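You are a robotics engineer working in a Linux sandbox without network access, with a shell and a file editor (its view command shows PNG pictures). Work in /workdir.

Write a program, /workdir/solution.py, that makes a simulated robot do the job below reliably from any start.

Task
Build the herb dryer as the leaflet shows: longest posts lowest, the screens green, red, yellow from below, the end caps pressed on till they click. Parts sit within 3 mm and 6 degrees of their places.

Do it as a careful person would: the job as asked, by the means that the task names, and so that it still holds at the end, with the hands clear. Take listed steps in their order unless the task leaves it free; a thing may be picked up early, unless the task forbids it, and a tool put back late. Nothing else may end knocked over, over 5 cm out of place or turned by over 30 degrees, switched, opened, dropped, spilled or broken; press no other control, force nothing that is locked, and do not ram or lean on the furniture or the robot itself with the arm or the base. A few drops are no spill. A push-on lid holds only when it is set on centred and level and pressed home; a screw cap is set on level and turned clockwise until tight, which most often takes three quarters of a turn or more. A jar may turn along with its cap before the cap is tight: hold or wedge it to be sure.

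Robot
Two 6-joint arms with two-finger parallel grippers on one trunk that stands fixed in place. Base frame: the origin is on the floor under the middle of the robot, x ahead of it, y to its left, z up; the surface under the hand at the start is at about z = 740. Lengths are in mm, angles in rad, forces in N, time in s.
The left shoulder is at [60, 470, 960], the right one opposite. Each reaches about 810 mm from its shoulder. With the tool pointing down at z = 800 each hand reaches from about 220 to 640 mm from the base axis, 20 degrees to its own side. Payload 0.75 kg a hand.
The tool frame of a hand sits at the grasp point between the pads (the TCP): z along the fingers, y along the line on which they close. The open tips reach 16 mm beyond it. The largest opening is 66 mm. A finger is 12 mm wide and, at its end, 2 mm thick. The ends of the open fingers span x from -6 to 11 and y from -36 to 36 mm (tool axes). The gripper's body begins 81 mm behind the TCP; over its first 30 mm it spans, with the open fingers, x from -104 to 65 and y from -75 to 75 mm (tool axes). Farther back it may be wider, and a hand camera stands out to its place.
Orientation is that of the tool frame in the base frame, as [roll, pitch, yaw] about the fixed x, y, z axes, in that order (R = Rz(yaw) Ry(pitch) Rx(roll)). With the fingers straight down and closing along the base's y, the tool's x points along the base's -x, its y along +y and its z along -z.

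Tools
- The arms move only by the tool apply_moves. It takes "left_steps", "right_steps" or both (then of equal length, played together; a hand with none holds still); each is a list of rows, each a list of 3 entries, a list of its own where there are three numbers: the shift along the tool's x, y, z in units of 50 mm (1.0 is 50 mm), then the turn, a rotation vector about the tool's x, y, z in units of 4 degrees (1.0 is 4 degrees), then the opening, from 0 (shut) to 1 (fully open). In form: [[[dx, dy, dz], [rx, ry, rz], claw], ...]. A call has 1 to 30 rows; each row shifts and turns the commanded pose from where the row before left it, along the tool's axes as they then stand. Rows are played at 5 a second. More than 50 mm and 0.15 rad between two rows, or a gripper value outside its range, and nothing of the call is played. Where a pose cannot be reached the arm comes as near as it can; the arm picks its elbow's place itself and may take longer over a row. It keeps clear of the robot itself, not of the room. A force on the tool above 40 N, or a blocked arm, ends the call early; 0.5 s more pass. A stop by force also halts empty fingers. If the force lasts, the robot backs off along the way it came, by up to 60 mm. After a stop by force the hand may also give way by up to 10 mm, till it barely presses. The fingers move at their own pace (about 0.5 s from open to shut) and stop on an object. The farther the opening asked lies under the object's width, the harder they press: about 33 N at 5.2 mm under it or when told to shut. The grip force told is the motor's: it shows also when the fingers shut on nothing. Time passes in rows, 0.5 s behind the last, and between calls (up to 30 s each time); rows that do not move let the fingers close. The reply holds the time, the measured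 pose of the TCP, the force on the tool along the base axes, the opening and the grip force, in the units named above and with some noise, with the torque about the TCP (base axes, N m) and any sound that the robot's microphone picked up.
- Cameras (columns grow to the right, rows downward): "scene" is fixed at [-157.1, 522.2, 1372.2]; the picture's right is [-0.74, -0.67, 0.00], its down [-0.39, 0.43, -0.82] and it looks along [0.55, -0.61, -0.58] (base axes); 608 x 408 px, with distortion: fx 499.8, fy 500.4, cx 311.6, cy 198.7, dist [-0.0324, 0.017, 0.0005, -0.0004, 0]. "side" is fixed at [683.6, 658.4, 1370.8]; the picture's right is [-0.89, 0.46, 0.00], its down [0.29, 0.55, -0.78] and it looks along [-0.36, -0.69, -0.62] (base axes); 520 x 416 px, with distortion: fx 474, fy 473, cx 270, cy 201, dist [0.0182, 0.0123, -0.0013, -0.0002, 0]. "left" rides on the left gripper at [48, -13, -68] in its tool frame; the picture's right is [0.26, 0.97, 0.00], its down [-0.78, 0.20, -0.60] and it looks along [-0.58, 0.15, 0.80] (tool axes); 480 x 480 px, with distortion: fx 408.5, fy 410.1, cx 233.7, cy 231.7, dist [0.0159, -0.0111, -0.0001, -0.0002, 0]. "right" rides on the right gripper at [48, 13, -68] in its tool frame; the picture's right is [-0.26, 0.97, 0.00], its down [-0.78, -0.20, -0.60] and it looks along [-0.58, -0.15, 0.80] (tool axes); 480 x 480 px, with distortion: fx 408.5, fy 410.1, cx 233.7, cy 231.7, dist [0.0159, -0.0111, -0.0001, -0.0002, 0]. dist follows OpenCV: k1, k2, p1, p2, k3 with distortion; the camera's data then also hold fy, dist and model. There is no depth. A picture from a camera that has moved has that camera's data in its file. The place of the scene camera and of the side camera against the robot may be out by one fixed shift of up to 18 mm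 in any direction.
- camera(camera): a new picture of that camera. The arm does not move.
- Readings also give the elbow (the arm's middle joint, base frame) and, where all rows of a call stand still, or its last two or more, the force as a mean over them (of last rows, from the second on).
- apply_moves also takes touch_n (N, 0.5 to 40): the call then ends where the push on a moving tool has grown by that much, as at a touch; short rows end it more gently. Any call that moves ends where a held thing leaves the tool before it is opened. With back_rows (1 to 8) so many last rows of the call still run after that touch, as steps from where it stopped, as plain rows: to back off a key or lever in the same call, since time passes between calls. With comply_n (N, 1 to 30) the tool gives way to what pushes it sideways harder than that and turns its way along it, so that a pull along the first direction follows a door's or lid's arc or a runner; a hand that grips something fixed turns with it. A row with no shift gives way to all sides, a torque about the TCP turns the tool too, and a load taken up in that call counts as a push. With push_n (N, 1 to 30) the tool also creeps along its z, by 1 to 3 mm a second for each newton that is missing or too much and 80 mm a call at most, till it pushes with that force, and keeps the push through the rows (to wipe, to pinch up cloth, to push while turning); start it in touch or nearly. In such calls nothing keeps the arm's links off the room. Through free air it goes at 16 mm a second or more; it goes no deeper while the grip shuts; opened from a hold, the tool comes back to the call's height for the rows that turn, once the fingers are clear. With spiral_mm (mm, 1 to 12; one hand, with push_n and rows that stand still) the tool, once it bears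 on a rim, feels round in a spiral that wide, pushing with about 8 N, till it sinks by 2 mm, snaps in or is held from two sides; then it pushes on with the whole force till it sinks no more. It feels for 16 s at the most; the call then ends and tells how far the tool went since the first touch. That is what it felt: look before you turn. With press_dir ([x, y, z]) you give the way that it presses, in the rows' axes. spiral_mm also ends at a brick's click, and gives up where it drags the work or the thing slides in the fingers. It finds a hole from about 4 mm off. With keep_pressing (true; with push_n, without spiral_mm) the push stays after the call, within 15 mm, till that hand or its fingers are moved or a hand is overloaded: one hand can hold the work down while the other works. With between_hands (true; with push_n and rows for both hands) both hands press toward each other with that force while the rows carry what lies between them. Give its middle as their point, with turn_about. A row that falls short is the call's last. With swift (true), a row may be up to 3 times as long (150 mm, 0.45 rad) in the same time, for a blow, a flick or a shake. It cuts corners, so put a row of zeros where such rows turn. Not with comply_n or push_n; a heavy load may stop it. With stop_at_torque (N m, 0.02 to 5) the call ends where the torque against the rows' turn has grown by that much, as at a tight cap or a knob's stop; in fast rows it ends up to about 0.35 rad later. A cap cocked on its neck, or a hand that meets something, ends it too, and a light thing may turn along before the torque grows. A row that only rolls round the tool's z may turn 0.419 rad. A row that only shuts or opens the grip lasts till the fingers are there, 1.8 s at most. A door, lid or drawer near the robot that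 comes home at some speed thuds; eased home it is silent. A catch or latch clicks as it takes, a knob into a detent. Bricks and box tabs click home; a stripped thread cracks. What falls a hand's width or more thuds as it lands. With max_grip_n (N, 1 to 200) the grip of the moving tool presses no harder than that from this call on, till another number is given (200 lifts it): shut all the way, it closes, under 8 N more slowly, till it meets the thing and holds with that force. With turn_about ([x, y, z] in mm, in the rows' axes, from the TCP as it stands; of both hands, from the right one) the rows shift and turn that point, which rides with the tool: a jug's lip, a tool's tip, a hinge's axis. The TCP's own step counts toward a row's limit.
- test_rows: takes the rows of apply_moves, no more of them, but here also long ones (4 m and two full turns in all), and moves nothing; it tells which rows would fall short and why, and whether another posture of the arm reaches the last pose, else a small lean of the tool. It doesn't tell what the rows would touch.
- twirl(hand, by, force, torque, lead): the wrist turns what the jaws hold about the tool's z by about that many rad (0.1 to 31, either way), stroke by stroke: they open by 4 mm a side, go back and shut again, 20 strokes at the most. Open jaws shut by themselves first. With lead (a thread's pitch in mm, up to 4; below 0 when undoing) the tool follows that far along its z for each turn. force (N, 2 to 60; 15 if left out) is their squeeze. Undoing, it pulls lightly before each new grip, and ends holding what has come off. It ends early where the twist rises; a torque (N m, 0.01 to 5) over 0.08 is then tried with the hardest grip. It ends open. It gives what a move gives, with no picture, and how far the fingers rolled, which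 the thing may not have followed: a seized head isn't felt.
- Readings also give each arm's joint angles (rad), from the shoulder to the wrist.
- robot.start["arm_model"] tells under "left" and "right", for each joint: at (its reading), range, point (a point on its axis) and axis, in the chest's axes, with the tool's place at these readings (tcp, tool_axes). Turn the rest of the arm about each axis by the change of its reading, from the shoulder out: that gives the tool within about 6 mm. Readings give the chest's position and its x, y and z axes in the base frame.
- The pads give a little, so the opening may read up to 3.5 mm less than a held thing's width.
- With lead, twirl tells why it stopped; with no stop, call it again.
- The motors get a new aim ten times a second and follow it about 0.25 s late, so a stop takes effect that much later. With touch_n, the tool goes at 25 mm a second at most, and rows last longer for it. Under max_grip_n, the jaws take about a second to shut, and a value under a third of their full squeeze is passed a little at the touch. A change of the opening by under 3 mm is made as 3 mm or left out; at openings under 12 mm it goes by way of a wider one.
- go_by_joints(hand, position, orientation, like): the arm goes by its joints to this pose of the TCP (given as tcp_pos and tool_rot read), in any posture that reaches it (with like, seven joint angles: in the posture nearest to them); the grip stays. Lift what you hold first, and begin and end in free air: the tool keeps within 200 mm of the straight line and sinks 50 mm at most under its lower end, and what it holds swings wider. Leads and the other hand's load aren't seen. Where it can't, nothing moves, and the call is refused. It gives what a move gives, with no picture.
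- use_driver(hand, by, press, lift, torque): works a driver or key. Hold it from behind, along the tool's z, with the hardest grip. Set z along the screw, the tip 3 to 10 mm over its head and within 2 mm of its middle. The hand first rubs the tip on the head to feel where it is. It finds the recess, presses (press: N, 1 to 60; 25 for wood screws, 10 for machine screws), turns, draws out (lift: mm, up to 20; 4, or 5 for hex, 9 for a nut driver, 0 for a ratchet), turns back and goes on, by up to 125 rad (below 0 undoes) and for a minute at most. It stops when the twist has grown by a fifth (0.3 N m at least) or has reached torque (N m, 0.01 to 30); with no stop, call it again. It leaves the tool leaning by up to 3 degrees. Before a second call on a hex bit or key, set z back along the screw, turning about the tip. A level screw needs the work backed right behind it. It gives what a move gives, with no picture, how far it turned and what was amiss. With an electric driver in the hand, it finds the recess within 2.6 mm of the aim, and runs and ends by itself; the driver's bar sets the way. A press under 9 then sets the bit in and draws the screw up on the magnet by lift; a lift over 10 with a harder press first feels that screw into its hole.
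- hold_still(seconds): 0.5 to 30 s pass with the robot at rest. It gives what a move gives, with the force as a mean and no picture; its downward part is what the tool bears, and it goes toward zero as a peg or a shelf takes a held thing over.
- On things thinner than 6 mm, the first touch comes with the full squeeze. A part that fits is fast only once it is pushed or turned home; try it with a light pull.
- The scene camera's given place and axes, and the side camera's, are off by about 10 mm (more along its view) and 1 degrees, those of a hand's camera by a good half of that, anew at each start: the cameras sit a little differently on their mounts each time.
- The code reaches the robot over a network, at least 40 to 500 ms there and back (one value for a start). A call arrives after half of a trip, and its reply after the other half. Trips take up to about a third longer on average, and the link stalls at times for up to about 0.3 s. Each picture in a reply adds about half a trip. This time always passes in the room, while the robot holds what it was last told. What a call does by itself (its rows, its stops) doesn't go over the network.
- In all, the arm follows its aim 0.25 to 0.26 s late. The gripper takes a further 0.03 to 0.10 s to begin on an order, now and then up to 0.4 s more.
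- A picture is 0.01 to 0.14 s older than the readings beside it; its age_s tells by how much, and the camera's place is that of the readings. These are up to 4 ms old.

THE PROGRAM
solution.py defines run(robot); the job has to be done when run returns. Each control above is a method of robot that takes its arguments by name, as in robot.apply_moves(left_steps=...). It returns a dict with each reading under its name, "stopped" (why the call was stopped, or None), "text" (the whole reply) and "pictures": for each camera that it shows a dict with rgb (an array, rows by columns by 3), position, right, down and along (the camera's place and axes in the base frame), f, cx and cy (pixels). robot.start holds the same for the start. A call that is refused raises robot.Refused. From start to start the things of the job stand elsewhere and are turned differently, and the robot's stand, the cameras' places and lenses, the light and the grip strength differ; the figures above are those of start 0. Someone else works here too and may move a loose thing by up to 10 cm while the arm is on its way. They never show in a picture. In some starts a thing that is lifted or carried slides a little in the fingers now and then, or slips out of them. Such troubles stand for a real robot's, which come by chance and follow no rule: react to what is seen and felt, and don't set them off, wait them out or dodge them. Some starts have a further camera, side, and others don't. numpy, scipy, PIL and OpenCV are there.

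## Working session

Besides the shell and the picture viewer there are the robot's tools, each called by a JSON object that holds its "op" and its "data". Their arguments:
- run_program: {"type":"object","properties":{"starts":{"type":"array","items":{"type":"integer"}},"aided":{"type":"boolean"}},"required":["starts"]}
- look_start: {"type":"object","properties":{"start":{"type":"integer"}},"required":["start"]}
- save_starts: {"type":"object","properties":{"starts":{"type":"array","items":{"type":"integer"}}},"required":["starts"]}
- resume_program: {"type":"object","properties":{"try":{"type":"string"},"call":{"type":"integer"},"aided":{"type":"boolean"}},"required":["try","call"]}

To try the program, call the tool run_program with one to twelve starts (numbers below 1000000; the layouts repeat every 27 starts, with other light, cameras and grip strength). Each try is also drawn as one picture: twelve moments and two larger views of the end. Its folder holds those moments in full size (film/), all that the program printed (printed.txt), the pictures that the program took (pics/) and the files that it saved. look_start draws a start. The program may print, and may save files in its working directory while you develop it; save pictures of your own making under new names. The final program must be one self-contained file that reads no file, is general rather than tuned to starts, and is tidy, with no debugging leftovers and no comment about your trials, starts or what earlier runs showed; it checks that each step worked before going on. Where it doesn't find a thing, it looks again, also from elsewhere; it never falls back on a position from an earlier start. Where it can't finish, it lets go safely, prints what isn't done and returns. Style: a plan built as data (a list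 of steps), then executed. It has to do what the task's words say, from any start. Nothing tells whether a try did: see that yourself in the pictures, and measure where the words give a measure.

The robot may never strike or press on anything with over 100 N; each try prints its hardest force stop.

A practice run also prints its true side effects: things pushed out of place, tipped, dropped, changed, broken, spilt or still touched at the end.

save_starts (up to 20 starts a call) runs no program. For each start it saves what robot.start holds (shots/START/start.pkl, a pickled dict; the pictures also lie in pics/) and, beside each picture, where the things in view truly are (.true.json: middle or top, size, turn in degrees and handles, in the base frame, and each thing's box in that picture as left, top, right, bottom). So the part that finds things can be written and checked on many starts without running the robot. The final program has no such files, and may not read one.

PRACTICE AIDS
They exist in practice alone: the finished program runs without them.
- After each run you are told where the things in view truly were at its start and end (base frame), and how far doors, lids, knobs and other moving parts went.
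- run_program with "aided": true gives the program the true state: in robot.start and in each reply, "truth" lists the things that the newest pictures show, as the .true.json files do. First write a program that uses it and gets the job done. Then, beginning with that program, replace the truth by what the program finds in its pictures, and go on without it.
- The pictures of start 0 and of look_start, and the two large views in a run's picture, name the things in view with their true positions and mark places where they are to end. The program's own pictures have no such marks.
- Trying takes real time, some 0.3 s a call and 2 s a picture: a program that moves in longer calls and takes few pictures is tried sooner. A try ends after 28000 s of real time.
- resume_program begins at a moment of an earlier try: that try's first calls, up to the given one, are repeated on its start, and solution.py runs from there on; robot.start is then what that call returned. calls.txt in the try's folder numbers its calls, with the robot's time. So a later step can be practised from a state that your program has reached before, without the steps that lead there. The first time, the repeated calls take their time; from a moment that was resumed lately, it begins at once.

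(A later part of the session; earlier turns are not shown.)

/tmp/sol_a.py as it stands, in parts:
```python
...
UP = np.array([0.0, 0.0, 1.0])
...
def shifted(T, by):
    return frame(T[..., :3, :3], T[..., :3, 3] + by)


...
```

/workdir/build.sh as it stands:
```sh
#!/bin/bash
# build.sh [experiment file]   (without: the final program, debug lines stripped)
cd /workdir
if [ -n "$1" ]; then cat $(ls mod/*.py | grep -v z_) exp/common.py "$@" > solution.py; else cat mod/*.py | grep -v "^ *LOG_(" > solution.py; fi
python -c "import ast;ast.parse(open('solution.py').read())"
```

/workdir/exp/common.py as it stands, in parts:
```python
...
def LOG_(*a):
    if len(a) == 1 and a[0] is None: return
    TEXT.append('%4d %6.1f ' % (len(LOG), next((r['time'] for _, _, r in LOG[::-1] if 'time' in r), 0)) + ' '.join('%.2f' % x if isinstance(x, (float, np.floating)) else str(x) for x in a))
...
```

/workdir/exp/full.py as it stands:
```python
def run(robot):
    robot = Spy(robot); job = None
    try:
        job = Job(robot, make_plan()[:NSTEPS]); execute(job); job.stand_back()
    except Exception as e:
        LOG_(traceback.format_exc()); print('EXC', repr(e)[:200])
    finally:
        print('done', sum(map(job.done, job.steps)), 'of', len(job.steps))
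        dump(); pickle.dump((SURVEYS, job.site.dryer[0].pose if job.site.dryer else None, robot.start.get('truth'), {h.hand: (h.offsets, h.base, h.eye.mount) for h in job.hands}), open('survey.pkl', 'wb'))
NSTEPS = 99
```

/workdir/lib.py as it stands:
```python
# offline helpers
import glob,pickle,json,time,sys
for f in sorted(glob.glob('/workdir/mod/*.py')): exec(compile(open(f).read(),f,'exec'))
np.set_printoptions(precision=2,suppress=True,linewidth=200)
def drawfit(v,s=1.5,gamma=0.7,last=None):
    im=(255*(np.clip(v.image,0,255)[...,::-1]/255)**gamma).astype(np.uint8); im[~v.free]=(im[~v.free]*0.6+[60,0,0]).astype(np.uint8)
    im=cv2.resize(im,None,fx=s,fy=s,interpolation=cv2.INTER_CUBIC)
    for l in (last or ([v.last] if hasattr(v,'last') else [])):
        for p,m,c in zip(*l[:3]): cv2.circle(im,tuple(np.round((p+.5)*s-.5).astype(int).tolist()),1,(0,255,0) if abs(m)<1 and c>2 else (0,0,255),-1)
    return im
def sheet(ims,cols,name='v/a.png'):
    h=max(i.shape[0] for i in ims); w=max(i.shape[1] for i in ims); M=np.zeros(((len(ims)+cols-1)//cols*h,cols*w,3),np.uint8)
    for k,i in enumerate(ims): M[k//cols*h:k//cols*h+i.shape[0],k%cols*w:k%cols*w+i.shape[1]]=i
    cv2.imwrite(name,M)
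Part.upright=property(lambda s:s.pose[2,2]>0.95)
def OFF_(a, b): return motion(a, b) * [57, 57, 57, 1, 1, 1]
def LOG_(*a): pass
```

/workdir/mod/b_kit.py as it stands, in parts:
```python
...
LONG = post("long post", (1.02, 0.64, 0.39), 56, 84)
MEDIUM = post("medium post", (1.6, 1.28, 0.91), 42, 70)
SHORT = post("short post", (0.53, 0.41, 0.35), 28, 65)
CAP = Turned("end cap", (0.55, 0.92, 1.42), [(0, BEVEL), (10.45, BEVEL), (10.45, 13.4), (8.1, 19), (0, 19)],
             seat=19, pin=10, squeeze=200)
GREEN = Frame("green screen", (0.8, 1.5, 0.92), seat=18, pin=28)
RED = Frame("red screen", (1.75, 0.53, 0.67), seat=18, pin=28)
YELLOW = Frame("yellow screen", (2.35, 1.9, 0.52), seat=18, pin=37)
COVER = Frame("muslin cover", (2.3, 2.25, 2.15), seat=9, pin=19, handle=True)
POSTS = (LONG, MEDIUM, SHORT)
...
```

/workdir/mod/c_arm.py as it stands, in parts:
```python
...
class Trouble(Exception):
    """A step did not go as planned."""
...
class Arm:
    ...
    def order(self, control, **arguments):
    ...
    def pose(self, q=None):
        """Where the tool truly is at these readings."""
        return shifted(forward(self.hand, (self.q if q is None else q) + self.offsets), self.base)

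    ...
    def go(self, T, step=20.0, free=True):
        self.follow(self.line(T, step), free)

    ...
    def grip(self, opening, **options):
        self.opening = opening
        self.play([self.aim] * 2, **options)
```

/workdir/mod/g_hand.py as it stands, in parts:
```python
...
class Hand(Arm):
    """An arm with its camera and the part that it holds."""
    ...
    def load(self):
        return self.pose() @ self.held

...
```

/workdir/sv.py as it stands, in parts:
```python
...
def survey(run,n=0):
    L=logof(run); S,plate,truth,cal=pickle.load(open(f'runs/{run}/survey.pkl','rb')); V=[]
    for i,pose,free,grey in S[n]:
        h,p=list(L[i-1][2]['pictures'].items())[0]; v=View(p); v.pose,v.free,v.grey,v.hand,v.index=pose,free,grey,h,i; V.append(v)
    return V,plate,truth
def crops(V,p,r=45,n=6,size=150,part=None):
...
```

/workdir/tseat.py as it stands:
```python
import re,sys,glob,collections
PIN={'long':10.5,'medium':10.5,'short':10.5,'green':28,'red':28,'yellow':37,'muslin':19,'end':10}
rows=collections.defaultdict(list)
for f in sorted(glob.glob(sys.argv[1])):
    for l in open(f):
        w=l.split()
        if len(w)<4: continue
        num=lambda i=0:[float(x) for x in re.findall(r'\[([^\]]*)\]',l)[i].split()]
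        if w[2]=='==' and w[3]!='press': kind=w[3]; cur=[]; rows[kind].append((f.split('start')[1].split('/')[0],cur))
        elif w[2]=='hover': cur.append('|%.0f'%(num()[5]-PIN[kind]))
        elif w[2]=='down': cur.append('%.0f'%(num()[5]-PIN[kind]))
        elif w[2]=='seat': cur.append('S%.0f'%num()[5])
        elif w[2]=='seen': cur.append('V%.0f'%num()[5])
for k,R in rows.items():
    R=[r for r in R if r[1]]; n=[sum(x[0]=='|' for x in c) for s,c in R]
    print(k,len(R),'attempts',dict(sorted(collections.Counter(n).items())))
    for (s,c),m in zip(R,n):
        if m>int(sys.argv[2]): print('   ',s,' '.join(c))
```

{"op": "run_program", "data": {"starts": [7,6,12,56,70,80], "aided": true}}

```text
start 7: the program ran to its end; ended at 1778 s after 870 calls; force stops 0; side effects: none; picture: runs/020_start7/film.png
truly, at the start (base frame, mm): long post middle [540.0, 38.0, 794.0], turned -90.0 degrees; long post middle [460.0, -270.0, 794.0], turned -90.0 degrees; long post middle [380.0, 90.0, 794.0], turned -90.0 degrees; long post middle [460.0, -218.0, 794.0], turned -90.0 degrees; green drying screen middle [360.0, 215.0, 769.0], turned -90.0 degrees; medium post middle [625.0, -337.0, 775.0], turned 126.0 degrees; medium post middle [266.0, 119.0, 787.0], turned -100.0 degrees; medium post middle [617.0, -278.0, 775.0], turned -50.0 degrees; medium post middle [596.0, 124.0, 787.0], turned 115.0 degrees; red drying screen middle [510.0, -395.0, 769.0], turned -90.0 degrees; short post middle [637.0, -235.0, 772.0], turned -146.0 degrees; short post middle [319.0, 80.0, 784.0], turned 59.0 degrees; short post middle [308.0, -214.0, 784.0], turned 162.0 degrees; short post middle [305.0, 40.0, 784.0], turned -165.0 degrees; yellow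 drying screen middle [510.0, 215.0, 769.0], turned -90.0 degrees; muslin cover middle [360.0, -395.0, 773.0], turned -90.0 degrees
truly, at the end (base frame, mm): long post middle [506.0, -20.0, 814.0], turned -103.0 degrees; long post middle [414.0, -160.0, 814.0], turned -69.0 degrees; long post middle [414.0, -20.0, 814.0], turned -97.0 degrees; long post middle [506.0, -160.0, 814.0], turned -116.0 degrees; green drying screen middle [459.0, -90.0, 837.0], turned -90.0 degrees; medium post middle [505.0, -161.0, 881.0], turned -177.0 degrees; medium post middle [414.0, -20.0, 881.0], turned -89.0 degrees; medium post middle [413.0, -160.0, 881.0], turned 170.0 degrees; medium post middle [506.0, -20.0, 881.0], turned 95.0 degrees; red drying screen middle [459.0, -91.0, 897.0], turned -90.0 degrees; short post middle [506.0, -21.0, 938.0], turned -127.0 degrees; short post middle [414.0, -20.0, 938.0], turned 50.0 degrees; short post middle [414.0, -160.0, 938.0], turned 166.0 degrees; short post middle [505.0, -161.0, 938.0], turned 167.0 degrees; yellow drying screen middle [460.0, -91.0, 943.0], turned -90.0 degrees; muslin cover middle [460.0, -91.0, 965.0], turned -90.0 degrees
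fit end cap: the left arm fell short
done 29 of 29

start 6: the program ran to its end; ended at 1308 s after 852 calls; force stops 0; side effects: none; picture: runs/020_start6/film.png
truly, at the start (base frame, mm): long post middle [640.0, 138.0, 794.0], turned -90.0 degrees; long post middle [560.0, -170.0, 794.0], turned -90.0 degrees; long post middle [480.0, 190.0, 794.0], turned -90.0 degrees; long post middle [560.0, -118.0, 794.0], turned -90.0 degrees; green drying screen middle [460.0, 315.0, 769.0], turned -90.0 degrees; medium post middle [748.0, -304.0, 750.0], turned -82.0 degrees; medium post middle [352.0, 108.0, 775.0], turned 174.0 degrees; medium post middle [726.0, -205.0, 775.0], turned 159.0 degrees; medium post middle [402.0, 208.0, 787.0], turned -4.0 degrees; red drying screen middle [610.0, -295.0, 769.0], turned -90.0 degrees; short post middle [693.0, -140.0, 784.0], turned -40.0 degrees; short post middle [718.0, 242.0, 772.0], turned 140.0 degrees; short post middle [392.0, -182.0, 784.0], turned 46.0 degrees; short post middle [597.0, 202.0, 784.0], turned 100.0 degrees; yellow drying screen middle [610.0, 315.0, 769.0], turned -90.0 degrees; muslin cover middle [460.0, -295.0, 773.0], turned -90.0 degrees
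truly, at the end (base frame, mm): long post middle [606.0, 80.0, 814.0], turned -98.0 degrees; long post middle [514.0, -60.0, 814.0], turned -79.0 degrees; long post middle [514.0, 80.0, 814.0], turned -97.0 degrees; long post middle [606.0, -60.0, 814.0], turned -130.0 degrees; green drying screen middle [560.0, 10.0, 837.0], turned -90.0 degrees; medium post middle [514.0, -60.0, 881.0], turned -146.0 degrees; medium post middle [514.0, 80.0, 881.0], turned 180.0 degrees; medium post middle [606.0, -60.0, 881.0], turned -179.0 degrees; medium post middle [605.0, 80.0, 881.0], turned 114.0 degrees; red drying screen middle [560.0, 10.0, 897.0], turned -90.0 degrees; short post middle [606.0, -60.0, 938.0], turned -31.0 degrees; short post middle [605.0, 81.0, 938.0], turned 126.0 degrees; short post middle [514.0, -60.0, 938.0], turned 59.0 degrees; short post middle [513.0, 80.0, 938.0], turned 151.0 degrees; yellow drying screen middle [560.0, 10.0, 943.0], turned -89.0 degrees; muslin cover middle [560.0, 10.0, 965.0], turned -89.0 degrees
done 29 of 29

start 12: the program ran to its end; ended at 1507 s after 844 calls; force stops 0; side effects: none; picture: runs/020_start12/film.png
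truly, at the start (base frame, mm): long post middle [590.0, 88.0, 794.0], turned -90.0 degrees; long post middle [510.0, -220.0, 794.0], turned -90.0 degrees; long post middle [430.0, 140.0, 794.0], turned -90.0 degrees; long post middle [510.0, -168.0, 794.0], turned -90.0 degrees; green drying screen middle [410.0, 265.0, 769.0], turned -90.0 degrees; medium post middle [698.0, -234.0, 750.0], turned -91.0 degrees; medium post middle [322.0, 197.0, 787.0], turned -1.0 degrees; medium post middle [391.0, -156.0, 787.0], turned 17.0 degrees; medium post middle [497.0, 143.0, 787.0], turned 66.0 degrees; red drying screen middle [560.0, -345.0, 769.0], turned -90.0 degrees; short post middle [467.0, -187.0, 784.0], turned -57.0 degrees; short post middle [647.0, 227.0, 784.0], turned 157.0 degrees; short post middle [343.0, -224.0, 784.0], turned -126.0 degrees; short post middle [304.0, 87.0, 772.0], turned -96.0 degrees; yellow drying screen middle [560.0, 265.0, 769.0], turned -90.0 degrees; muslin cover middle [410.0, -345.0, 773.0], turned -90.0 degrees
truly, at the end (base frame, mm): long post middle [556.0, 30.0, 814.0], turned -97.0 degrees; long post middle [464.0, 30.0, 814.0], turned -103.0 degrees; long post middle [464.0, -110.0, 814.0], turned -78.0 degrees; green drying screen middle [510.0, -39.0, 837.0], turned -90.0 degrees; medium post middle [464.0, -110.0, 881.0], turned 168.0 degrees; medium post middle [465.0, 30.0, 881.0], turned 6.0 degrees; medium post middle [556.0, -110.0, 881.0], turned 7.0 degrees; medium post middle [556.0, 30.0, 881.0], turned 61.0 degrees; red drying screen middle [511.0, -40.0, 897.0], turned -90.0 degrees; short post middle [556.0, -110.0, 938.0], turned -40.0 degrees; short post middle [556.0, 30.0, 938.0], turned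 123.0 degrees; short post middle [465.0, -109.0, 938.0], turned -125.0 degrees; short post middle [465.0, 31.0, 938.0], turned 30.0 degrees; yellow drying screen middle [511.0, -39.0, 943.0], turned -90.0 degrees; muslin cover middle [511.0, -39.0, 965.0], turned -90.0 degrees; end cap middle [556.0, 30.0, 972.0], turned -115.0 degrees
done 29 of 29

start 56: the program ran to its end; ended at 1252 s after 826 calls; force stops 0; side effects: none; picture: runs/020_start56/film.png
truly, at the start (base frame, mm): long post middle [590.0, -12.0, 794.0], turned -90.0 degrees; long post middle [510.0, -320.0, 794.0], turned -90.0 degrees; long post middle [430.0, 40.0, 794.0], turned -90.0 degrees; long post middle [510.0, -268.0, 794.0], turned -90.0 degrees; green drying screen middle [410.0, 165.0, 769.0], turned -90.0 degrees; medium post middle [352.0, -256.0, 787.0], turned -18.0 degrees; medium post middle [322.0, 38.0, 787.0], turned 113.0 degrees; medium post middle [639.0, -278.0, 787.0], turned -51.0 degrees; medium post middle [323.0, 116.0, 787.0], turned -38.0 degrees; red drying screen middle [560.0, -445.0, 769.0], turned -90.0 degrees; short post middle [360.0, -302.0, 784.0], turned 104.0 degrees; short post middle [554.0, 34.0, 784.0], turned 171.0 degrees; short post middle [553.0, -320.0, 784.0], turned -152.0 degrees; short post middle [320.0, -64.0, 784.0], turned -107.0 degrees; yellow drying screen middle [560.0, 165.0, 769.0], turned -90.0 degrees; muslin cover middle [410.0, -445.0, 773.0], turned -90.0 degrees
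truly, at the end (base frame, mm): long post middle [556.0, -70.0, 814.0], turned -98.0 degrees; long post middle [465.0, -210.0, 814.0], turned -78.0 degrees; long post middle [464.0, -70.0, 814.0], turned -91.0 degrees; long post middle [557.0, -210.0, 814.0], turned -130.0 degrees; green drying screen middle [511.0, -140.0, 837.0], turned -90.0 degrees; medium post middle [465.0, -210.0, 881.0], turned -69.0 degrees; medium post middle [465.0, -70.0, 881.0], turned 104.0 degrees; medium post middle [557.0, -210.0, 881.0], turned -59.0 degrees; medium post middle [557.0, -70.0, 881.0], turned -69.0 degrees; red drying screen middle [511.0, -140.0, 897.0], turned -90.0 degrees; short post middle [465.0, -210.0, 938.0], turned 105.0 degrees; short post middle [465.0, -70.0, 938.0], turned 129.0 degrees; short post middle [556.0, -211.0, 938.0], turned -154.0 degrees; short post middle [556.0, -70.0, 938.0], turned -129.0 degrees; yellow drying screen middle [510.0, -140.0, 943.0], turned -90.0 degrees; muslin cover middle [510.0, -140.0, 965.0], turned -90.0 degrees
done 29 of 29

start 70: the program ran to its end; ended at 1499 s after 843 calls; force stops 0; side effects: none; picture: runs/020_start70/film.png
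truly, at the start (base frame, mm): long post middle [540.0, -12.0, 794.0], turned -90.0 degrees; long post middle [460.0, -320.0, 794.0], turned -90.0 degrees; long post middle [380.0, 40.0, 794.0], turned -90.0 degrees; long post middle [460.0, -268.0, 794.0], turned -90.0 degrees; green drying screen middle [360.0, 165.0, 769.0], turned -90.0 degrees; medium post middle [333.0, -270.0, 787.0], turned 89.0 degrees; medium post middle [341.0, 32.0, 787.0], turned 58.0 degrees; medium post middle [513.0, -327.0, 787.0], turned -170.0 degrees; medium post middle [504.0, 50.0, 787.0], turned 44.0 degrees; red drying screen middle [510.0, -445.0, 769.0], turned -90.0 degrees; short post middle [656.0, -348.0, 750.0], turned -93.0 degrees; short post middle [593.0, 62.0, 784.0], turned 21.0 degrees; short post middle [499.0, -284.0, 784.0], turned -178.0 degrees; short post middle [602.0, 144.0, 784.0], turned -16.0 degrees; yellow drying screen middle [510.0, 165.0, 769.0], turned -90.0 degrees; muslin cover middle [360.0, -445.0, 773.0], turned -90.0 degrees
truly, at the end (base frame, mm): long post middle [506.0, -70.0, 814.0], turned -94.0 degrees; long post middle [414.0, -210.0, 814.0], turned -66.0 degrees; long post middle [414.0, -69.0, 814.0], turned -74.0 degrees; long post middle [506.0, -210.0, 814.0], turned -14.0 degrees; green drying screen middle [461.0, -140.0, 837.0], turned -90.0 degrees; medium post middle [414.0, -210.0, 881.0], turned 84.0 degrees; medium post middle [506.0, -70.0, 881.0], turned 40.0 degrees; medium post middle [506.0, -210.0, 881.0], turned 148.0 degrees; medium post middle [414.0, -70.0, 881.0], turned 50.0 degrees; red drying screen middle [460.0, -140.0, 897.0], turned -90.0 degrees; short post middle [414.0, -210.0, 938.0],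 turned 13.0 degrees; short post middle [506.0, -70.0, 938.0], turned 4.0 degrees; short post middle [507.0, -210.0, 938.0], turned 163.0 degrees; short post middle [415.0, -70.0, 938.0], turned -74.0 degrees; yellow drying screen middle [461.0, -140.0, 943.0], turned -90.0 degrees; muslin cover middle [461.0, -139.0, 965.0], turned -90.0 degrees
done 29 of 29

start 80: the program ran to its end; ended at 1537 s after 906 calls; force stops 0; side effects: none; picture: runs/020_start80/film.png
truly, at the start (base frame, mm): long post middle [540.0, 38.0, 794.0], turned -90.0 degrees; long post middle [460.0, -270.0, 794.0], turned -90.0 degrees; long post middle [380.0, 90.0, 794.0], turned -90.0 degrees; long post middle [460.0, -218.0, 794.0], turned -90.0 degrees; green drying screen middle [360.0, 215.0, 769.0], turned -90.0 degrees; medium post middle [350.0, -198.0, 787.0], turned 58.0 degrees; medium post middle [291.0, 15.0, 787.0], turned 70.0 degrees; medium post middle [588.0, -243.0, 787.0], turned 85.0 degrees; medium post middle [600.0, 226.0, 787.0], turned -57.0 degrees; red drying screen middle [510.0, -395.0, 769.0], turned -90.0 degrees; short post middle [618.0, -294.0, 772.0], turned -50.0 degrees; short post middle [597.0, 82.0, 784.0], turned 162.0 degrees; short post middle [650.0, -187.0, 750.0], turned 94.0 degrees; short post middle [468.0, 73.0, 784.0], turned -4.0 degrees; yellow drying screen middle [510.0, 215.0, 769.0], turned -90.0 degrees; muslin cover middle [360.0, -395.0, 773.0], turned -90.0 degrees
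truly, at the end (base frame, mm): long post middle [506.0, -20.0, 814.0], turned -98.0 degrees; long post middle [414.0, -160.0, 814.0], turned -76.0 degrees; long post middle [414.0, -20.0, 814.0], turned -93.0 degrees; long post middle [506.0, -160.0, 814.0], turned -130.0 degrees; green drying screen middle [460.0, -90.0, 837.0], turned -90.0 degrees; medium post middle [414.0, -160.0, 881.0], turned 59.0 degrees; medium post middle [506.0, -160.0, 881.0], turned 41.0 degrees; medium post middle [414.0, -20.0, 881.0], turned 106.0 degrees; medium post middle [506.0, -20.0, 881.0], turned -86.0 degrees; red drying screen middle [460.0, -90.0, 897.0], turned -90.0 degrees; short post middle [506.0, -161.0, 938.0], turned -60.0 degrees; short post middle [506.0, -20.0, 938.0], turned 150.0 degrees; short post middle [414.0, -160.0, 938.0], turned 164.0 degrees; short post middle [414.0, -20.0, 938.0], turned -23.0 degrees; yellow drying screen middle [460.0, -90.0, 943.0], turned -90.0 degrees; muslin cover middle [460.0, -90.0, 965.0], turned -90.0 degrees
fit end cap: the end cap is not where it was seen
done 29 of 29
```

```bash
cd /workdir; for s in 7 80; do grep -B6 -A1 TROUBLE runs/020_start$s/log.txt | cut -c1-230; echo; done; OMP_NUM_THREADS=1 python tseat.py "runs/020*/log.txt" 1 | tail -22; for d in runs/020*; do echo $d $(grep -c "== press" $d/log.txt) $(grep -c touch $d/log.txt) $(grep -c snap $d/log.txt) $(grep "push" $d/log.txt | grep True | awk '{print $4}'); done; python - <<'E'
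import pickle,numpy as np
L=pickle.load(open('/workdir/runs/020_start7/log.pkl','rb'))
for i,(n,k,r) in enumerate(L):
    t=[l for l in r['text'].split('\n') if 'out of reach' in l]
    if t: print(i+1,n,np.round(r['left_tcp_pos']),np.round(r['left_joint angles'],2),t[0][:300])
E
```

```text
 634 1321.7   down [ 0.8  0.6 -0.6 -1.2  0.2  7.9] [-8.2  9.2 -0.3]
 635 1322.9   down [ 0.9  0.7 -0.2 -0.1  0.4  1.3] [ 3.6 -3.4  2.5]
 636 1324.3   seat [ 0.1 -0.1  0.1  1.5 -0.4  0.6] [ 11.7 -12.4   2.3]
 638 1326.0 load 0.98 49.47 [-0.2 -2.2  0.1 -0.1 -0.  -0.2]
 638 1326.0 goal 0.79 35.45 [-0.9  1.4 -0.2] [ 0.1 -0.   0.1]
 638 1326.0   seen [-1.5 -1.7 -0.   0.8 -0.5  1.7]
 640 1331.0 TROUBLE the left arm fell short
 683 1423.8 views 1 12

 737 1266.6   push 9.00 [-1.5 -0.7 -0.8] [-5.1 -3.3  7.2] [ 0.2 -1.8  4.7  1.3  3.2  0. ] False
 738 1267.9   push 11.50 [-1.2 -0.5 -0.9] [-5.8 -4.1  7.5] [ 0.  -0.5  3.   1.3  3.6 -0.1] False
 739 1268.9 !! apply_moves None ['heard: snap']
 739 1268.9   push 14.00 [-0.2 -0.2 -2.1] [-6.2 -5.2  8.9] [-0.4  8.4 -8.9  0.8 11.6 -0.4] True
 741 1271.8 == end cap right cost 8.55 [336.3 -62.5 761.4] up [-0. -0.  1.] to [418.2 -16.  961. ] [0. 0. 1.] tilt 20 [-0.1  0.  22.1] 38.90 [ 1.   0.6  1.8  0.1  0.4 -0.1] [ 0.9  0.5  1.1  0.1  1.2 -0.4]
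 746 1285.0 pick 0.17 52.94 [ 1.5 -0.8  0.1]
 746 1285.0 TROUBLE the end cap is not where it was seen
 789 1353.7 views 4 12

long 24 attempts {1: 24}
green 6 attempts {1: 5, 2: 1}
    56 |5 4 -4 -3 -2 |1 -2 -9 S1 V1
medium 24 attempts {1: 24}
red 6 attempts {1: 6}
short 24 attempts {1: 23, 2: 1}
    56 |4 1 -0 |4 -4 S-0 V1
yellow 6 attempts {1: 6}
muslin 6 attempts {1: 6}
end 24 attempts {1: 22, 2: 2}
    56 |5 1 -3 -4 -4 |5 -1 -4 S1 V2
    7 |4 -2 -2 -3 -3 |4 -2 -9 S1 V2
runs/020_start12 4 4 4 21.50 14.00 14.00 16.50
runs/020_start56 4 4 4 16.50 14.00 14.00 14.00
runs/020_start6 4 4 4 11.50 21.50 21.50 9.00
runs/020_start7 4 4 4 24.00 19.00 21.50 6.50
runs/020_start70 4 4 4 21.50 19.00 11.50 21.50
runs/020_start80 4 4 4 14.00 14.00 4.00 19.00
640 apply_moves [ 503.  -15. 1029.] [ 0.81  0.95  0.    0.23  0.06  1.43 -0.  ] left hand out of reach, approached as far as the arm can: row 6 (row 6: the arm is stretched; short by 4.0 mm and 0.0 rad)
```

```bash
cd /workdir && for r in 012_start7 013_start6; do grep -B5 -A3 "left the tool" runs/$r/log.txt | cut -c1-200 | head -12; echo; done
```

```text
 377    0.0   seen [ 0.9  0.5  0.  -0.7 -0.7 -0.1]
 381    0.0   end 0.87 98.87 [ 1.6  1.3 -0.  -0.1 -0.6  0.5] (array([ 0., -1.,  0.]), 0, [846.0, 916.0])
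 381    0.0 == 9 red screen right cost 8.13 [ 510. -395.  760.] tilt 0 flip 0.00 [-51.    3.5  20.5] 30 [ 0.2  0.5  1.9 -0.   0.7 -1.3] [ 0.9  0.6  1.2 -0.   1.3 -0.6]
 388    0.0 pick 0.80 136.37 [ 0.2 -0.8  0.4]
 390  667.4 at [-0.3  1.  -1.3]
 393  673.2 !! apply_moves stopped in row 5 (right hand): the held thing left the tool; the commanded pose is now the measured one []
 393  673.2 Traceback (most recent call last):
  File "solution.py", line 1332, in run
    h.pick(part, some(G, g), q1); h.seat(goal, pin, q2)
--
    ~~~~~~~~~^^^^^^
  File "solution.py", line 492, in play

 769  966.3 == muslin cover right cost 9.77 [ 466.7 -296.7  774.7] up [-0.  0.  1.] to [566.    7.7 952. ] [0. 0. 1.] tilt 60 [-5.2  0.  28.3] 30 [ 0.7  0.6  2.3  0.7 -0.8 -0.2] [ 1.   1.   0.6 -1.   
 774  976.7 pick 0.90 76.76 [ 2.3 -0.2 -1.1]
 777  980.4 at [0.1 0.6 0.5]
 780  984.2 width 10.80
 780  984.2 TROUBLE the right arm has no free way
 784  989.1 !! apply_moves stopped in row 4 (right hand): the held thing left the tool; the commanded pose is now the measured one []
 784  989.1 TROUBLE the right arm was stopped: stopped in row 4 (right hand): the held thing left the tool; the commanded pose is now the measured one
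 829 1040.7 dryer 0.90 [0.  0.  0.  0.3 0.1 0.9]
 829 1040.7   end 0.94 433.24 [-0.1  0.2  0.2  1.  -0.5  1.2]
 829 1040.7 == muslin cover right cost 10.34 [ 468.1 -297.3  774.5] up [-0. -0.  1.] to [566.    7.7 952. ] [0. 0. 1.] tilt 65 [-5.8  0.  27.4] 30 [ 0.7  0.6  2.3  0.7 -1.  -0.2] [ 1.   1.   0.7 -1.1 
```

```bash
cd /workdir && cat > exp/drop.py <<'E'
# practice only: lets parts fall on purpose, to test the recovery
PICKS = [0]; PLAN_ = {}
_pick, _swing = Hand.pick, Hand.swing
def let_fall(self, where):
    LOG_('DROP', where, self.part.kind.name, self.load()[:3, 3])
    try:
        self.grip(min(self.grasp.width + 14, 66)); self.order('hold_still', seconds=0.6)
    except Trouble as e: LOG_('DROP heard', e)
    self.go(shifted(self.pose(), 40 * UP), 15); self.grip(0)
    raise Trouble('dropped on purpose')
def _drop_pick(self, part, grasp, q):
    if not PLAN_:
        rng = np.random.default_rng(int(abs(self.robot.start['left_tcp_pos'][0]) * 10)); PLAN_['rng'] = rng
        PLAN_['swing' if MODE_(self) else 'lift'] = ([rng.choice(POSTS), rng.choice([GREEN, RED, YELLOW, COVER]), CAP] if MODE_(self)
                 else [LONG, rng.choice([MEDIUM, SHORT]), rng.choice([GREEN, RED, YELLOW]), COVER, CAP])
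    _pick(self, part, grasp, q)
    if part.kind in PLAN_.get('lift', []):
        PLAN_['lift'].remove(part.kind); let_fall(self, 'lift')
def _drop_swing(self, q, tries=3):
    if self.part and self.part.kind in PLAN_.get('swing', []):
        PLAN_['swing'].remove(self.part.kind); _swing(self, self.q + (q - self.q) * PLAN_['rng'].uniform(0.05, 0.5), tries); let_fall(self, 'swing')
    _swing(self, q, tries)
def MODE_(self): return False
Hand.pick, Hand.swing = _drop_pick, _drop_swing
E
./build.sh exp/full.py exp/drop.py
```

```text
(no output)
```

{"op": "run_program", "data": {"starts": [54,55,62,64], "aided": true}}

```text
start 54: the program ran to its end; ended at 1914 s after 1159 calls; force stops 0; side effects: none; picture: runs/021_start54/film.png
truly, at the start (base frame, mm): long post middle [540.0, 88.0, 794.0], turned -90.0 degrees; long post middle [460.0, -220.0, 794.0], turned -90.0 degrees; long post middle [380.0, 140.0, 794.0], turned -90.0 degrees; long post middle [460.0, -168.0, 794.0], turned -90.0 degrees; green drying screen middle [360.0, 265.0, 769.0], turned -90.0 degrees; medium post middle [623.0, -251.0, 775.0], turned 136.0 degrees; medium post middle [273.0, 245.0, 787.0], turned 19.0 degrees; medium post middle [300.0, -233.0, 787.0], turned 107.0 degrees; medium post middle [375.0, 75.0, 787.0], turned 112.0 degrees; red drying screen middle [510.0, -345.0, 769.0], turned -90.0 degrees; short post middle [408.0, -191.0, 784.0], turned -51.0 degrees; short post middle [276.0, 169.0, 784.0], turned -69.0 degrees; short post middle [292.0, -116.0, 784.0], turned 159.0 degrees; short post middle [425.0, 114.0, 784.0], turned 81.0 degrees; yellow drying screen middle [510.0, 265.0, 769.0], turned -90.0 degrees; muslin cover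 middle [360.0, -345.0, 773.0], turned -90.0 degrees
truly, at the end (base frame, mm): long post middle [506.0, 30.0, 814.0], turned -103.0 degrees; long post middle [506.0, -110.0, 814.0], turned -81.0 degrees; long post middle [414.0, 30.0, 814.0], turned -86.0 degrees; long post middle [414.0, -110.0, 814.0], turned -81.0 degrees; green drying screen middle [460.0, -40.0, 837.0], turned -90.0 degrees; medium post middle [506.0, -110.0, 881.0], turned 156.0 degrees; medium post middle [414.0, 30.0, 881.0], turned 118.0 degrees; medium post middle [414.0, -109.0, 881.0], turned 113.0 degrees; medium post middle [506.0, 31.0, 881.0], turned 119.0 degrees; red drying screen middle [460.0, -39.0, 897.0], turned -90.0 degrees; short post middle [506.0, -109.0, 938.0], turned -45.0 degrees; short post middle [506.0, 31.0, 938.0], turned 51.0 degrees; short post middle [414.0, -110.0, 938.0], turned 166.0 degrees; short post middle [414.0, 30.0, 938.0], turned 63.0 degrees; yellow drying screen middle [460.0, -39.0, 943.0], turned -90.0 degrees; muslin cover middle [460.0, -39.0, 965.0], turned -90.0 degrees
fit long post: dropped on purpose
fit short post: dropped on purpose
fit yellow screen: dropped on purpose
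fit muslin cover: dropped on purpose
fit end cap: dropped on purpose
done 29 of 29

start 55: the program ran to its end; ended at 2357 s after 1163 calls; force stops 0; side effects: none; picture: runs/021_start55/film.png
truly, at the start (base frame, mm): long post middle [590.0, 88.0, 794.0], turned -90.0 degrees; long post middle [510.0, -220.0, 794.0], turned -90.0 degrees; long post middle [430.0, 140.0, 794.0], turned -90.0 degrees; long post middle [510.0, -168.0, 794.0], turned -90.0 degrees; green drying screen middle [410.0, 265.0, 769.0], turned -90.0 degrees; medium post middle [396.0, -186.0, 787.0], turned 167.0 degrees; medium post middle [643.0, 98.0, 787.0], turned -158.0 degrees; medium post middle [339.0, -162.0, 787.0], turned 137.0 degrees; medium post middle [651.0, 154.0, 787.0], turned -164.0 degrees; red drying screen middle [560.0, -345.0, 769.0], turned -90.0 degrees; short post middle [630.0, -223.0, 784.0], turned -65.0 degrees; short post middle [486.0, 97.0, 784.0], turned -176.0 degrees; short post middle [572.0, -230.0, 784.0], turned -125.0 degrees; short post middle [304.0, 80.0, 772.0], turned 155.0 degrees; yellow drying screen middle [560.0, 265.0, 769.0], turned -90.0 degrees; muslin cover middle [410.0, -345.0, 773.0], turned -90.0 degrees
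truly, at the end (base frame, mm): long post middle [556.0, 30.0, 814.0], turned -96.0 degrees; long post middle [557.0, -110.0, 814.0], turned -86.0 degrees; long post middle [464.0, 30.0, 814.0], turned -102.0 degrees; long post middle [464.0, -110.0, 814.0], turned -81.0 degrees; green drying screen middle [511.0, -40.0, 837.0], turned -90.0 degrees; medium post middle [557.0, -110.0, 881.0], turned 164.0 degrees; medium post middle [464.0, 30.0, 881.0], turned -171.0 degrees; medium post middle [465.0, -110.0, 881.0], turned 133.0 degrees; medium post middle [556.0, 30.0, 881.0], turned -177.0 degrees; red drying screen middle [511.0, -40.0, 897.0], turned -90.0 degrees; short post middle [556.0, -110.0, 938.0], turned -30.0 degrees; short post middle [556.0, 30.0, 938.0], turned -177.0 degrees; short post middle [465.0, -110.0, 938.0], turned -105.0 degrees; short post middle [464.0, 30.0, 938.0], turned -77.0 degrees; yellow drying screen middle [510.0, -40.0, 943.0], turned -90.0 degrees; muslin cover middle [510.0, -39.0, 965.0], turned -90.0 degrees
fit long post: dropped on purpose
fit red screen: dropped on purpose
fit short post: dropped on purpose
fit muslin cover: dropped on purpose
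fit end cap: dropped on purpose
done 29 of 29

start 62: the program ran to its end; ended at 2322 s after 1156 calls; force stops 0; side effects: none; picture: runs/021_start62/film.png
truly, at the start (base frame, mm): long post middle [540.0, 38.0, 794.0], turned -90.0 degrees; long post middle [460.0, -270.0, 794.0], turned -90.0 degrees; long post middle [380.0, 90.0, 794.0], turned -90.0 degrees; long post middle [460.0, -218.0, 794.0], turned -90.0 degrees; green drying screen middle [360.0, 215.0, 769.0], turned -90.0 degrees; medium post middle [619.0, -286.0, 775.0], turned -45.0 degrees; medium post middle [497.0, 68.0, 787.0], turned 50.0 degrees; medium post middle [511.0, -241.0, 787.0], turned 163.0 degrees; medium post middle [540.0, 90.0, 787.0], turned -90.0 degrees; red drying screen middle [510.0, -395.0, 769.0], turned -90.0 degrees; short post middle [596.0, -371.0, 784.0], turned 136.0 degrees; short post middle [307.0, 70.0, 784.0], turned 85.0 degrees; short post middle [304.0, -226.0, 784.0], turned 166.0 degrees; short post middle [434.0, 63.0, 784.0], turned -19.0 degrees; yellow drying screen middle [510.0, 215.0, 769.0], turned -90.0 degrees; muslin cover middle [360.0, -395.0, 773.0], turned -90.0 degrees
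truly, at the end (base frame, mm): long post middle [414.0, -20.0, 814.0], turned -89.0 degrees; long post middle [506.0, -160.0, 814.0], turned -92.0 degrees; long post middle [506.0, -20.0, 814.0], turned -108.0 degrees; long post middle [415.0, -160.0, 814.0], turned -83.0 degrees; green drying screen middle [461.0, -90.0, 837.0], turned -90.0 degrees; medium post middle [507.0, -160.0, 881.0], turned -65.0 degrees; medium post middle [414.0, -20.0, 881.0], turned 61.0 degrees; medium post middle [415.0, -160.0, 881.0], turned 179.0 degrees; medium post middle [506.0, -20.0, 881.0], turned -60.0 degrees; red drying screen middle [460.0, -90.0, 897.0], turned -90.0 degrees; short post middle [506.0, -20.0, 938.0], turned 173.0 degrees; short post middle [506.0, -160.0, 938.0], turned 55.0 degrees; short post middle [415.0, -160.0, 938.0], turned 163.0 degrees; short post middle [414.0, -20.0, 938.0], turned -44.0 degrees; yellow drying screen middle [460.0, -90.0, 943.0], turned -89.0 degrees; muslin cover middle [460.0, -90.0, 965.0], turned -90.0 degrees
fit long post: dropped on purpose
fit green screen: dropped on purpose
fit medium post: dropped on purpose
fit muslin cover: dropped on purpose
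fit end cap: dropped on purpose
fit end cap: the end cap has turned in the fingers
survey: there is no room for the end cap
survey: there is no room for the end cap
survey: there is no room for the end cap
survey: there is no room for the end cap
survey: there is no room for the end cap
standing back: there is no room for the end cap
standing back: there is no room for the end cap
standing back: something fell
done 21 of 29

start 64: the program ran to its end; ended at 2061 s after 1154 calls; force stops 0; side effects: none; picture: runs/021_start64/film.png
truly, at the start (base frame, mm): long post middle [540.0, 38.0, 794.0], turned -90.0 degrees; long post middle [460.0, -270.0, 794.0], turned -90.0 degrees; long post middle [380.0, 90.0, 794.0], turned -90.0 degrees; long post middle [460.0, -218.0, 794.0], turned -90.0 degrees; green drying screen middle [360.0, 215.0, 769.0], turned -90.0 degrees; medium post middle [578.0, -223.0, 787.0], turned 132.0 degrees; medium post middle [431.0, 80.0, 787.0], turned -6.0 degrees; medium post middle [500.0, -237.0, 787.0], turned 139.0 degrees; medium post middle [365.0, -24.0, 787.0], turned -85.0 degrees; red drying screen middle [510.0, -395.0, 769.0], turned -90.0 degrees; short post middle [621.0, -320.0, 772.0], turned -23.0 degrees; short post middle [618.0, 187.0, 772.0], turned -142.0 degrees; short post middle [419.0, -238.0, 784.0], turned -109.0 degrees; short post middle [590.0, 76.0, 784.0], turned -163.0 degrees; yellow drying screen middle [510.0, 215.0, 769.0], turned -90.0 degrees; muslin cover middle [360.0, -395.0, 773.0], turned -90.0 degrees
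truly, at the end (base frame, mm): long post middle [506.0, -19.0, 814.0], turned -92.0 degrees; long post middle [505.0, -159.0, 814.0], turned -103.0 degrees; long post middle [414.0, -19.0, 814.0], turned -88.0 degrees; long post middle [413.0, -159.0, 814.0], turned -59.0 degrees; green drying screen middle [460.0, -89.0, 837.0], turned -90.0 degrees; medium post middle [505.0, -20.0, 881.0], turned 153.0 degrees; medium post middle [413.0, -19.0, 881.0], turned -15.0 degrees; medium post middle [413.0, -159.0, 881.0], turned 161.0 degrees; medium post middle [505.0, -159.0, 881.0], turned -50.0 degrees; red drying screen middle [459.0, -90.0, 897.0], turned -90.0 degrees; short post middle [505.0, -160.0, 938.0], turned -25.0 degrees; short post middle [413.0, -20.0, 938.0], turned 165.0 degrees; short post middle [413.0, -160.0, 938.0], turned -93.0 degrees; short post middle [505.0, -20.0, 938.0], turned -171.0 degrees; yellow drying screen middle [459.0, -90.0, 943.0], turned -90.0 degrees; muslin cover middle [459.0, -90.0, 965.0], turned -90.0 degrees
fit long post: dropped on purpose
fit medium post: dropped on purpose
fit red screen: dropped on purpose
fit muslin cover: dropped on purpose
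fit end cap: dropped on purpose
done 29 of 29
```

```bash
cd /workdir; n=$(grep -n "DROP lift end cap" runs/021_start62/log.txt | cut -d: -f1); tail -n +$n runs/021_start62/log.txt | cut -c1-220 | head -50; for d in runs/021*; do echo $d; grep -A14 "DROP lift" $d/log.txt | grep "DROP\|gone\|  - " | grep -v old | cut -c13-110; done
```

```text
 904 1824.5 DROP lift end cap [329.3  27.5 795.5]
 908 1831.6 TROUBLE dropped on purpose
 951 1915.9 views 8 12
 964 1946.1 views 9 3
 964 1946.1 dryer 0.82 [ 0.   0.   0.   0.2  0.2 -0.1]
 964 1946.1   end 0.90 1188.38 [ 0.2  0.1  0.5  1.4 -2.   0.1]
 964 1946.1   gone end cap 0.19 130.92 [329.4  23.4 762.4]
 964 1946.1   - end cap 0.79 [318.3 -61.5 759.6] [-0.  0.  1.] old
 964 1946.1   - end cap 0.73 [ 314.9 -283.5  771.8] [ 0. -0.  1.] old
 964 1946.1   - end cap 0.56 [328.4  69.  761.9] [-0. -0.  1.] 
 964 1946.1 guess end cap [328.4  69.  761.9] [-0. -0.  1.]
 972 1970.2 views 10 2
 972 1970.2   - end cap 0.60 [328.   69.1 766.7] [-0.   0.1  1. ] 
 972 1970.2   - end cap 0.58 [330.3  68.3 761.8] [ 0. -0.  1.] 
 972 1970.2   - end cap 0.55 [330.4  68.3 761.9] [ 0. -0.  1.] 
 972 1970.2   - end cap 0.55 [328.   69.1 766.2] [0.  0.1 1. ] 
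 972 1970.2   - end cap 0.44 [331.   68.1 761.3] [ 0.9 -0.4  0. ] 
 972 1970.2   - end cap 0.44 [325.3  68.2 762.8] [-0.5 -0.9  0.2] 
 972 1970.2   - end cap 0.43 [326.1  69.4 762.4] [-0.5 -0.8  0. ] 
 972 1970.2   - end cap 0.39 [331.4  68.1 759.7] [ 0.9 -0.4  0.1] 
 972 1970.2   - end cap 0.39 [326.9  67.3 762.6] [-1. -0.  0.] 
 972 1970.2   - end cap 0.37 [326.8  67.5 763.5] [-1.  -0.   0.1] 
 972 1970.2 guess end cap [329.4  23.4 762.4] [-0.  0.  1.]
 979 1988.1 views 11 2
 979 1988.1   - end cap -0.17 [330.   25.7 762.5] [-0.  0.  1.] 
 979 1988.1   - end cap -0.22 [328.9  25.7 761.7] [-0. -0.  1.] 
 979 1988.1 guess end cap [327.6  70.4 762.3] [-0.3  1.   0. ]
 986 2008.0 views 12 2
 986 2008.0   - end cap 0.47 [327.1  66.7 761.9] [-0.8 -0.6 -0. ] 
 986 2008.0   - end cap 0.47 [327.   67.  762.4] [-0.  0.  1.] 
 986 2008.0   - end cap 0.46 [328.2  69.3 766.2] [-0.   0.1  1. ] 
 986 2008.0   - end cap 0.45 [327.7  68.8 762.2] [-0.3  1.  -0. ] 
 986 2008.0   - end cap 0.45 [327.1  66.2 760.4] [-0.8 -0.6  0.1] 
 986 2008.0   - end cap 0.44 [326.5  66.6 762.1] [-0.8  0.6  0. ] 
 986 2008.0   - end cap 0.43 [328.3  69.4 763.1] [ 0.9  0.3 -0. ] 
 986 2008.0   - end cap 0.41 [339.9  73.  759.4] [ 0.9  0.2 -0.5] 
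 986 2008.0   - end cap 0.38 [328.3  68.6 762. ] [-0.3  0.9 -0. ] 
 986 2008.0   - end cap 0.30 [324.7  63.3 756.8] [-0.8  0.6  0.1] 
1025 2086.6 views 13 12
1038 2116.3 views 14 3
1038 2116.3   - end cap 0.89 [ 318.6 -111.6  760.8] [-0.  0.  1.] old
1038 2116.3   - end cap 0.74 [328.1  67.7 761.6] [-0. -0.  1.] 
1038 2116.3   + end cap
1038 2116.3   - end cap 0.71 [321.9 -49.3 771. ] [0. 0. 1.] old
1038 2116.3 == end cap right cost 10.96 [ 317.9 -112.7  759.9] up [-0.  0.  1.] to [496.1 -18.5 961. ] [0. 0. 1.] tilt 30 [-2.   0.  21.9] 38.90 [ 1.1  0.8  1.4 -0.4  1.3  2.4] [0.8 0.7 0.9 0.  1.1 0.1]
1043 2138.8 pick 0.92 32.39 [0.3 0.1 0.8]
1047 2145.3 at [ 0.7  0.7 -0.3]
1050 2150.2 width 19.70 0
1052 2151.9 load 0.93 46.02 [ 0.6  1.4 -0.4  0.  -0.2 -1.4]
1058 2165.6 load 0.96 45.83 [-0.2  0.6  0.1  0.6 -0.8  0.9]
runs/021_start54
DROP lift long post [555.6  74.9 788. ]
DROP lift short post [441.2 103.8 787.7]
DROP lift yellow screen [538.2 248.4 797.4]
DROP lift muslin cover [ 358.2 -352.1  792.4]
DROP lift end cap [340.  -77.4 790.2]
runs/021_start55
DROP lift long post [592.   70.  788.8]
DROP lift red screen [ 552.7 -363.8  794.3]
DROP lift short post [489.   81.4 788.9]
DROP lift muslin cover [ 397.1 -359.1  789.3]
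DROP lift end cap [380.7 -82.4 789.4]
runs/021_start62
DROP lift long post [371.2  93.9 792.3]
DROP lift green screen [352.4 217.1 794.8]
DROP lift medium post [532.4  90.9 789.6]
DROP lift muslin cover [ 342.9 -393.2  791.2]
DROP lift end cap [329.3  27.5 795.5]
  gone end cap 0.19 130.92 [329.4  23.4 762.4]
  - end cap 0.56 [328.4  69.  761.9] [-0. -0.  1.] 
  - end cap 0.60 [328.   69.1 766.7] [-0.   0.1  1. ] 
  - end cap 0.58 [330.3  68.3 761.8] [ 0. -0.  1.] 
  - end cap 0.55 [330.4  68.3 761.9] [ 0. -0.  1.] 
runs/021_start64
DROP lift long post [537.4  46.7 788.9]
DROP lift medium post [360.7 -10.6 789.8]
DROP lift red screen [ 505.3 -386.4  795.3]
DROP lift muslin cover [ 350.2 -385.3  794.4]
DROP lift end cap [ 327.4 -109.8  792.6]
```

```bash
cd /workdir && awk '$1>=1058' runs/021_start62/log.txt | grep "==\|TROUBLE\|pick\|load\|width\|hover\|snap" | cut -c1-200 | tail -22; python - <<'E'
import pickle
L=pickle.load(open('/workdir/runs/021_start62/log.pkl','rb'))
print(len(L))
E
cat > t47.py <<'E'
from sv import *
V,_,_=survey('021_start62',10); V2,_,_=survey('021_start62',12)
sheet(crops(V+V2,[328,68,762],25,4,240),4,'v/b.png')
E
OMP_NUM_THREADS=1 python t47.py
```

```text
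1085 2204.6 == end cap right cost 7.99 [328.1  67.7 761.6] up [-0. -0.  1.] to [ 493.9 -158.5  961. ] [0. 0. 1.] tilt 20 [-0.1  0.  22.1] 38.90 [ 1.1  0.9  1.2 -0.   0.8  0.3] [ 0.6  0.5  1.2 -0.   1.
1090 2219.8 pick 0.63 56.65 [1.4 3.9 1.9]
1098 2232.5 width 20.00 0
1100 2234.2 load 0.82 46.15 [ 12.9 -14.   -5.1   1.2   1.4  -1.7]
1106 2246.0 load 0.78 44.37 [ 0.3 -1.  -0.1  0.8 -0.3  0.3]
1109 2250.4 hover 0 [-0.1  0.2  1.  -0.3  0.4 13.1]
1114 2255.9 load 0.79 44.36 [ 0.  -0.2 -0.   0.  -0.  -0.1]
1117 2260.2 hover 0 [-0.6  0.5  1.1  0.1 -0.  11.3]
1122 2265.9 load 0.77 45.17 [-0.1 -0.4  0.   0.   0.  -0. ]
1125 2270.2 hover 0 [ 0.1  0.   1.4  0.8  0.1 13.4]
1130 2275.9 load 0.78 45.73 [ 0.2 -0.3 -0.   0.1  0.  -0.2]
1132 2279.2 hover 1 [ 0.2  0.4  1.  -0.5  0.  13.9]
1134 2281.5 TROUBLE the end cap has turned in the fingers
1137 2286.5 TROUBLE there is no room for the end cap
1139 2290.0 TROUBLE there is no room for the end cap
1141 2293.4 TROUBLE there is no room for the end cap
1143 2297.1 TROUBLE there is no room for the end cap
1145 2300.5 TROUBLE there is no room for the end cap
1147 2304.1 TROUBLE Traceback (most recent call last):
1149 2307.6 TROUBLE Traceback (most recent call last):
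1152 2313.1 TROUBLE Traceback (most recent call last):
    self.leave(self.site.loose, self.load())
1156
```

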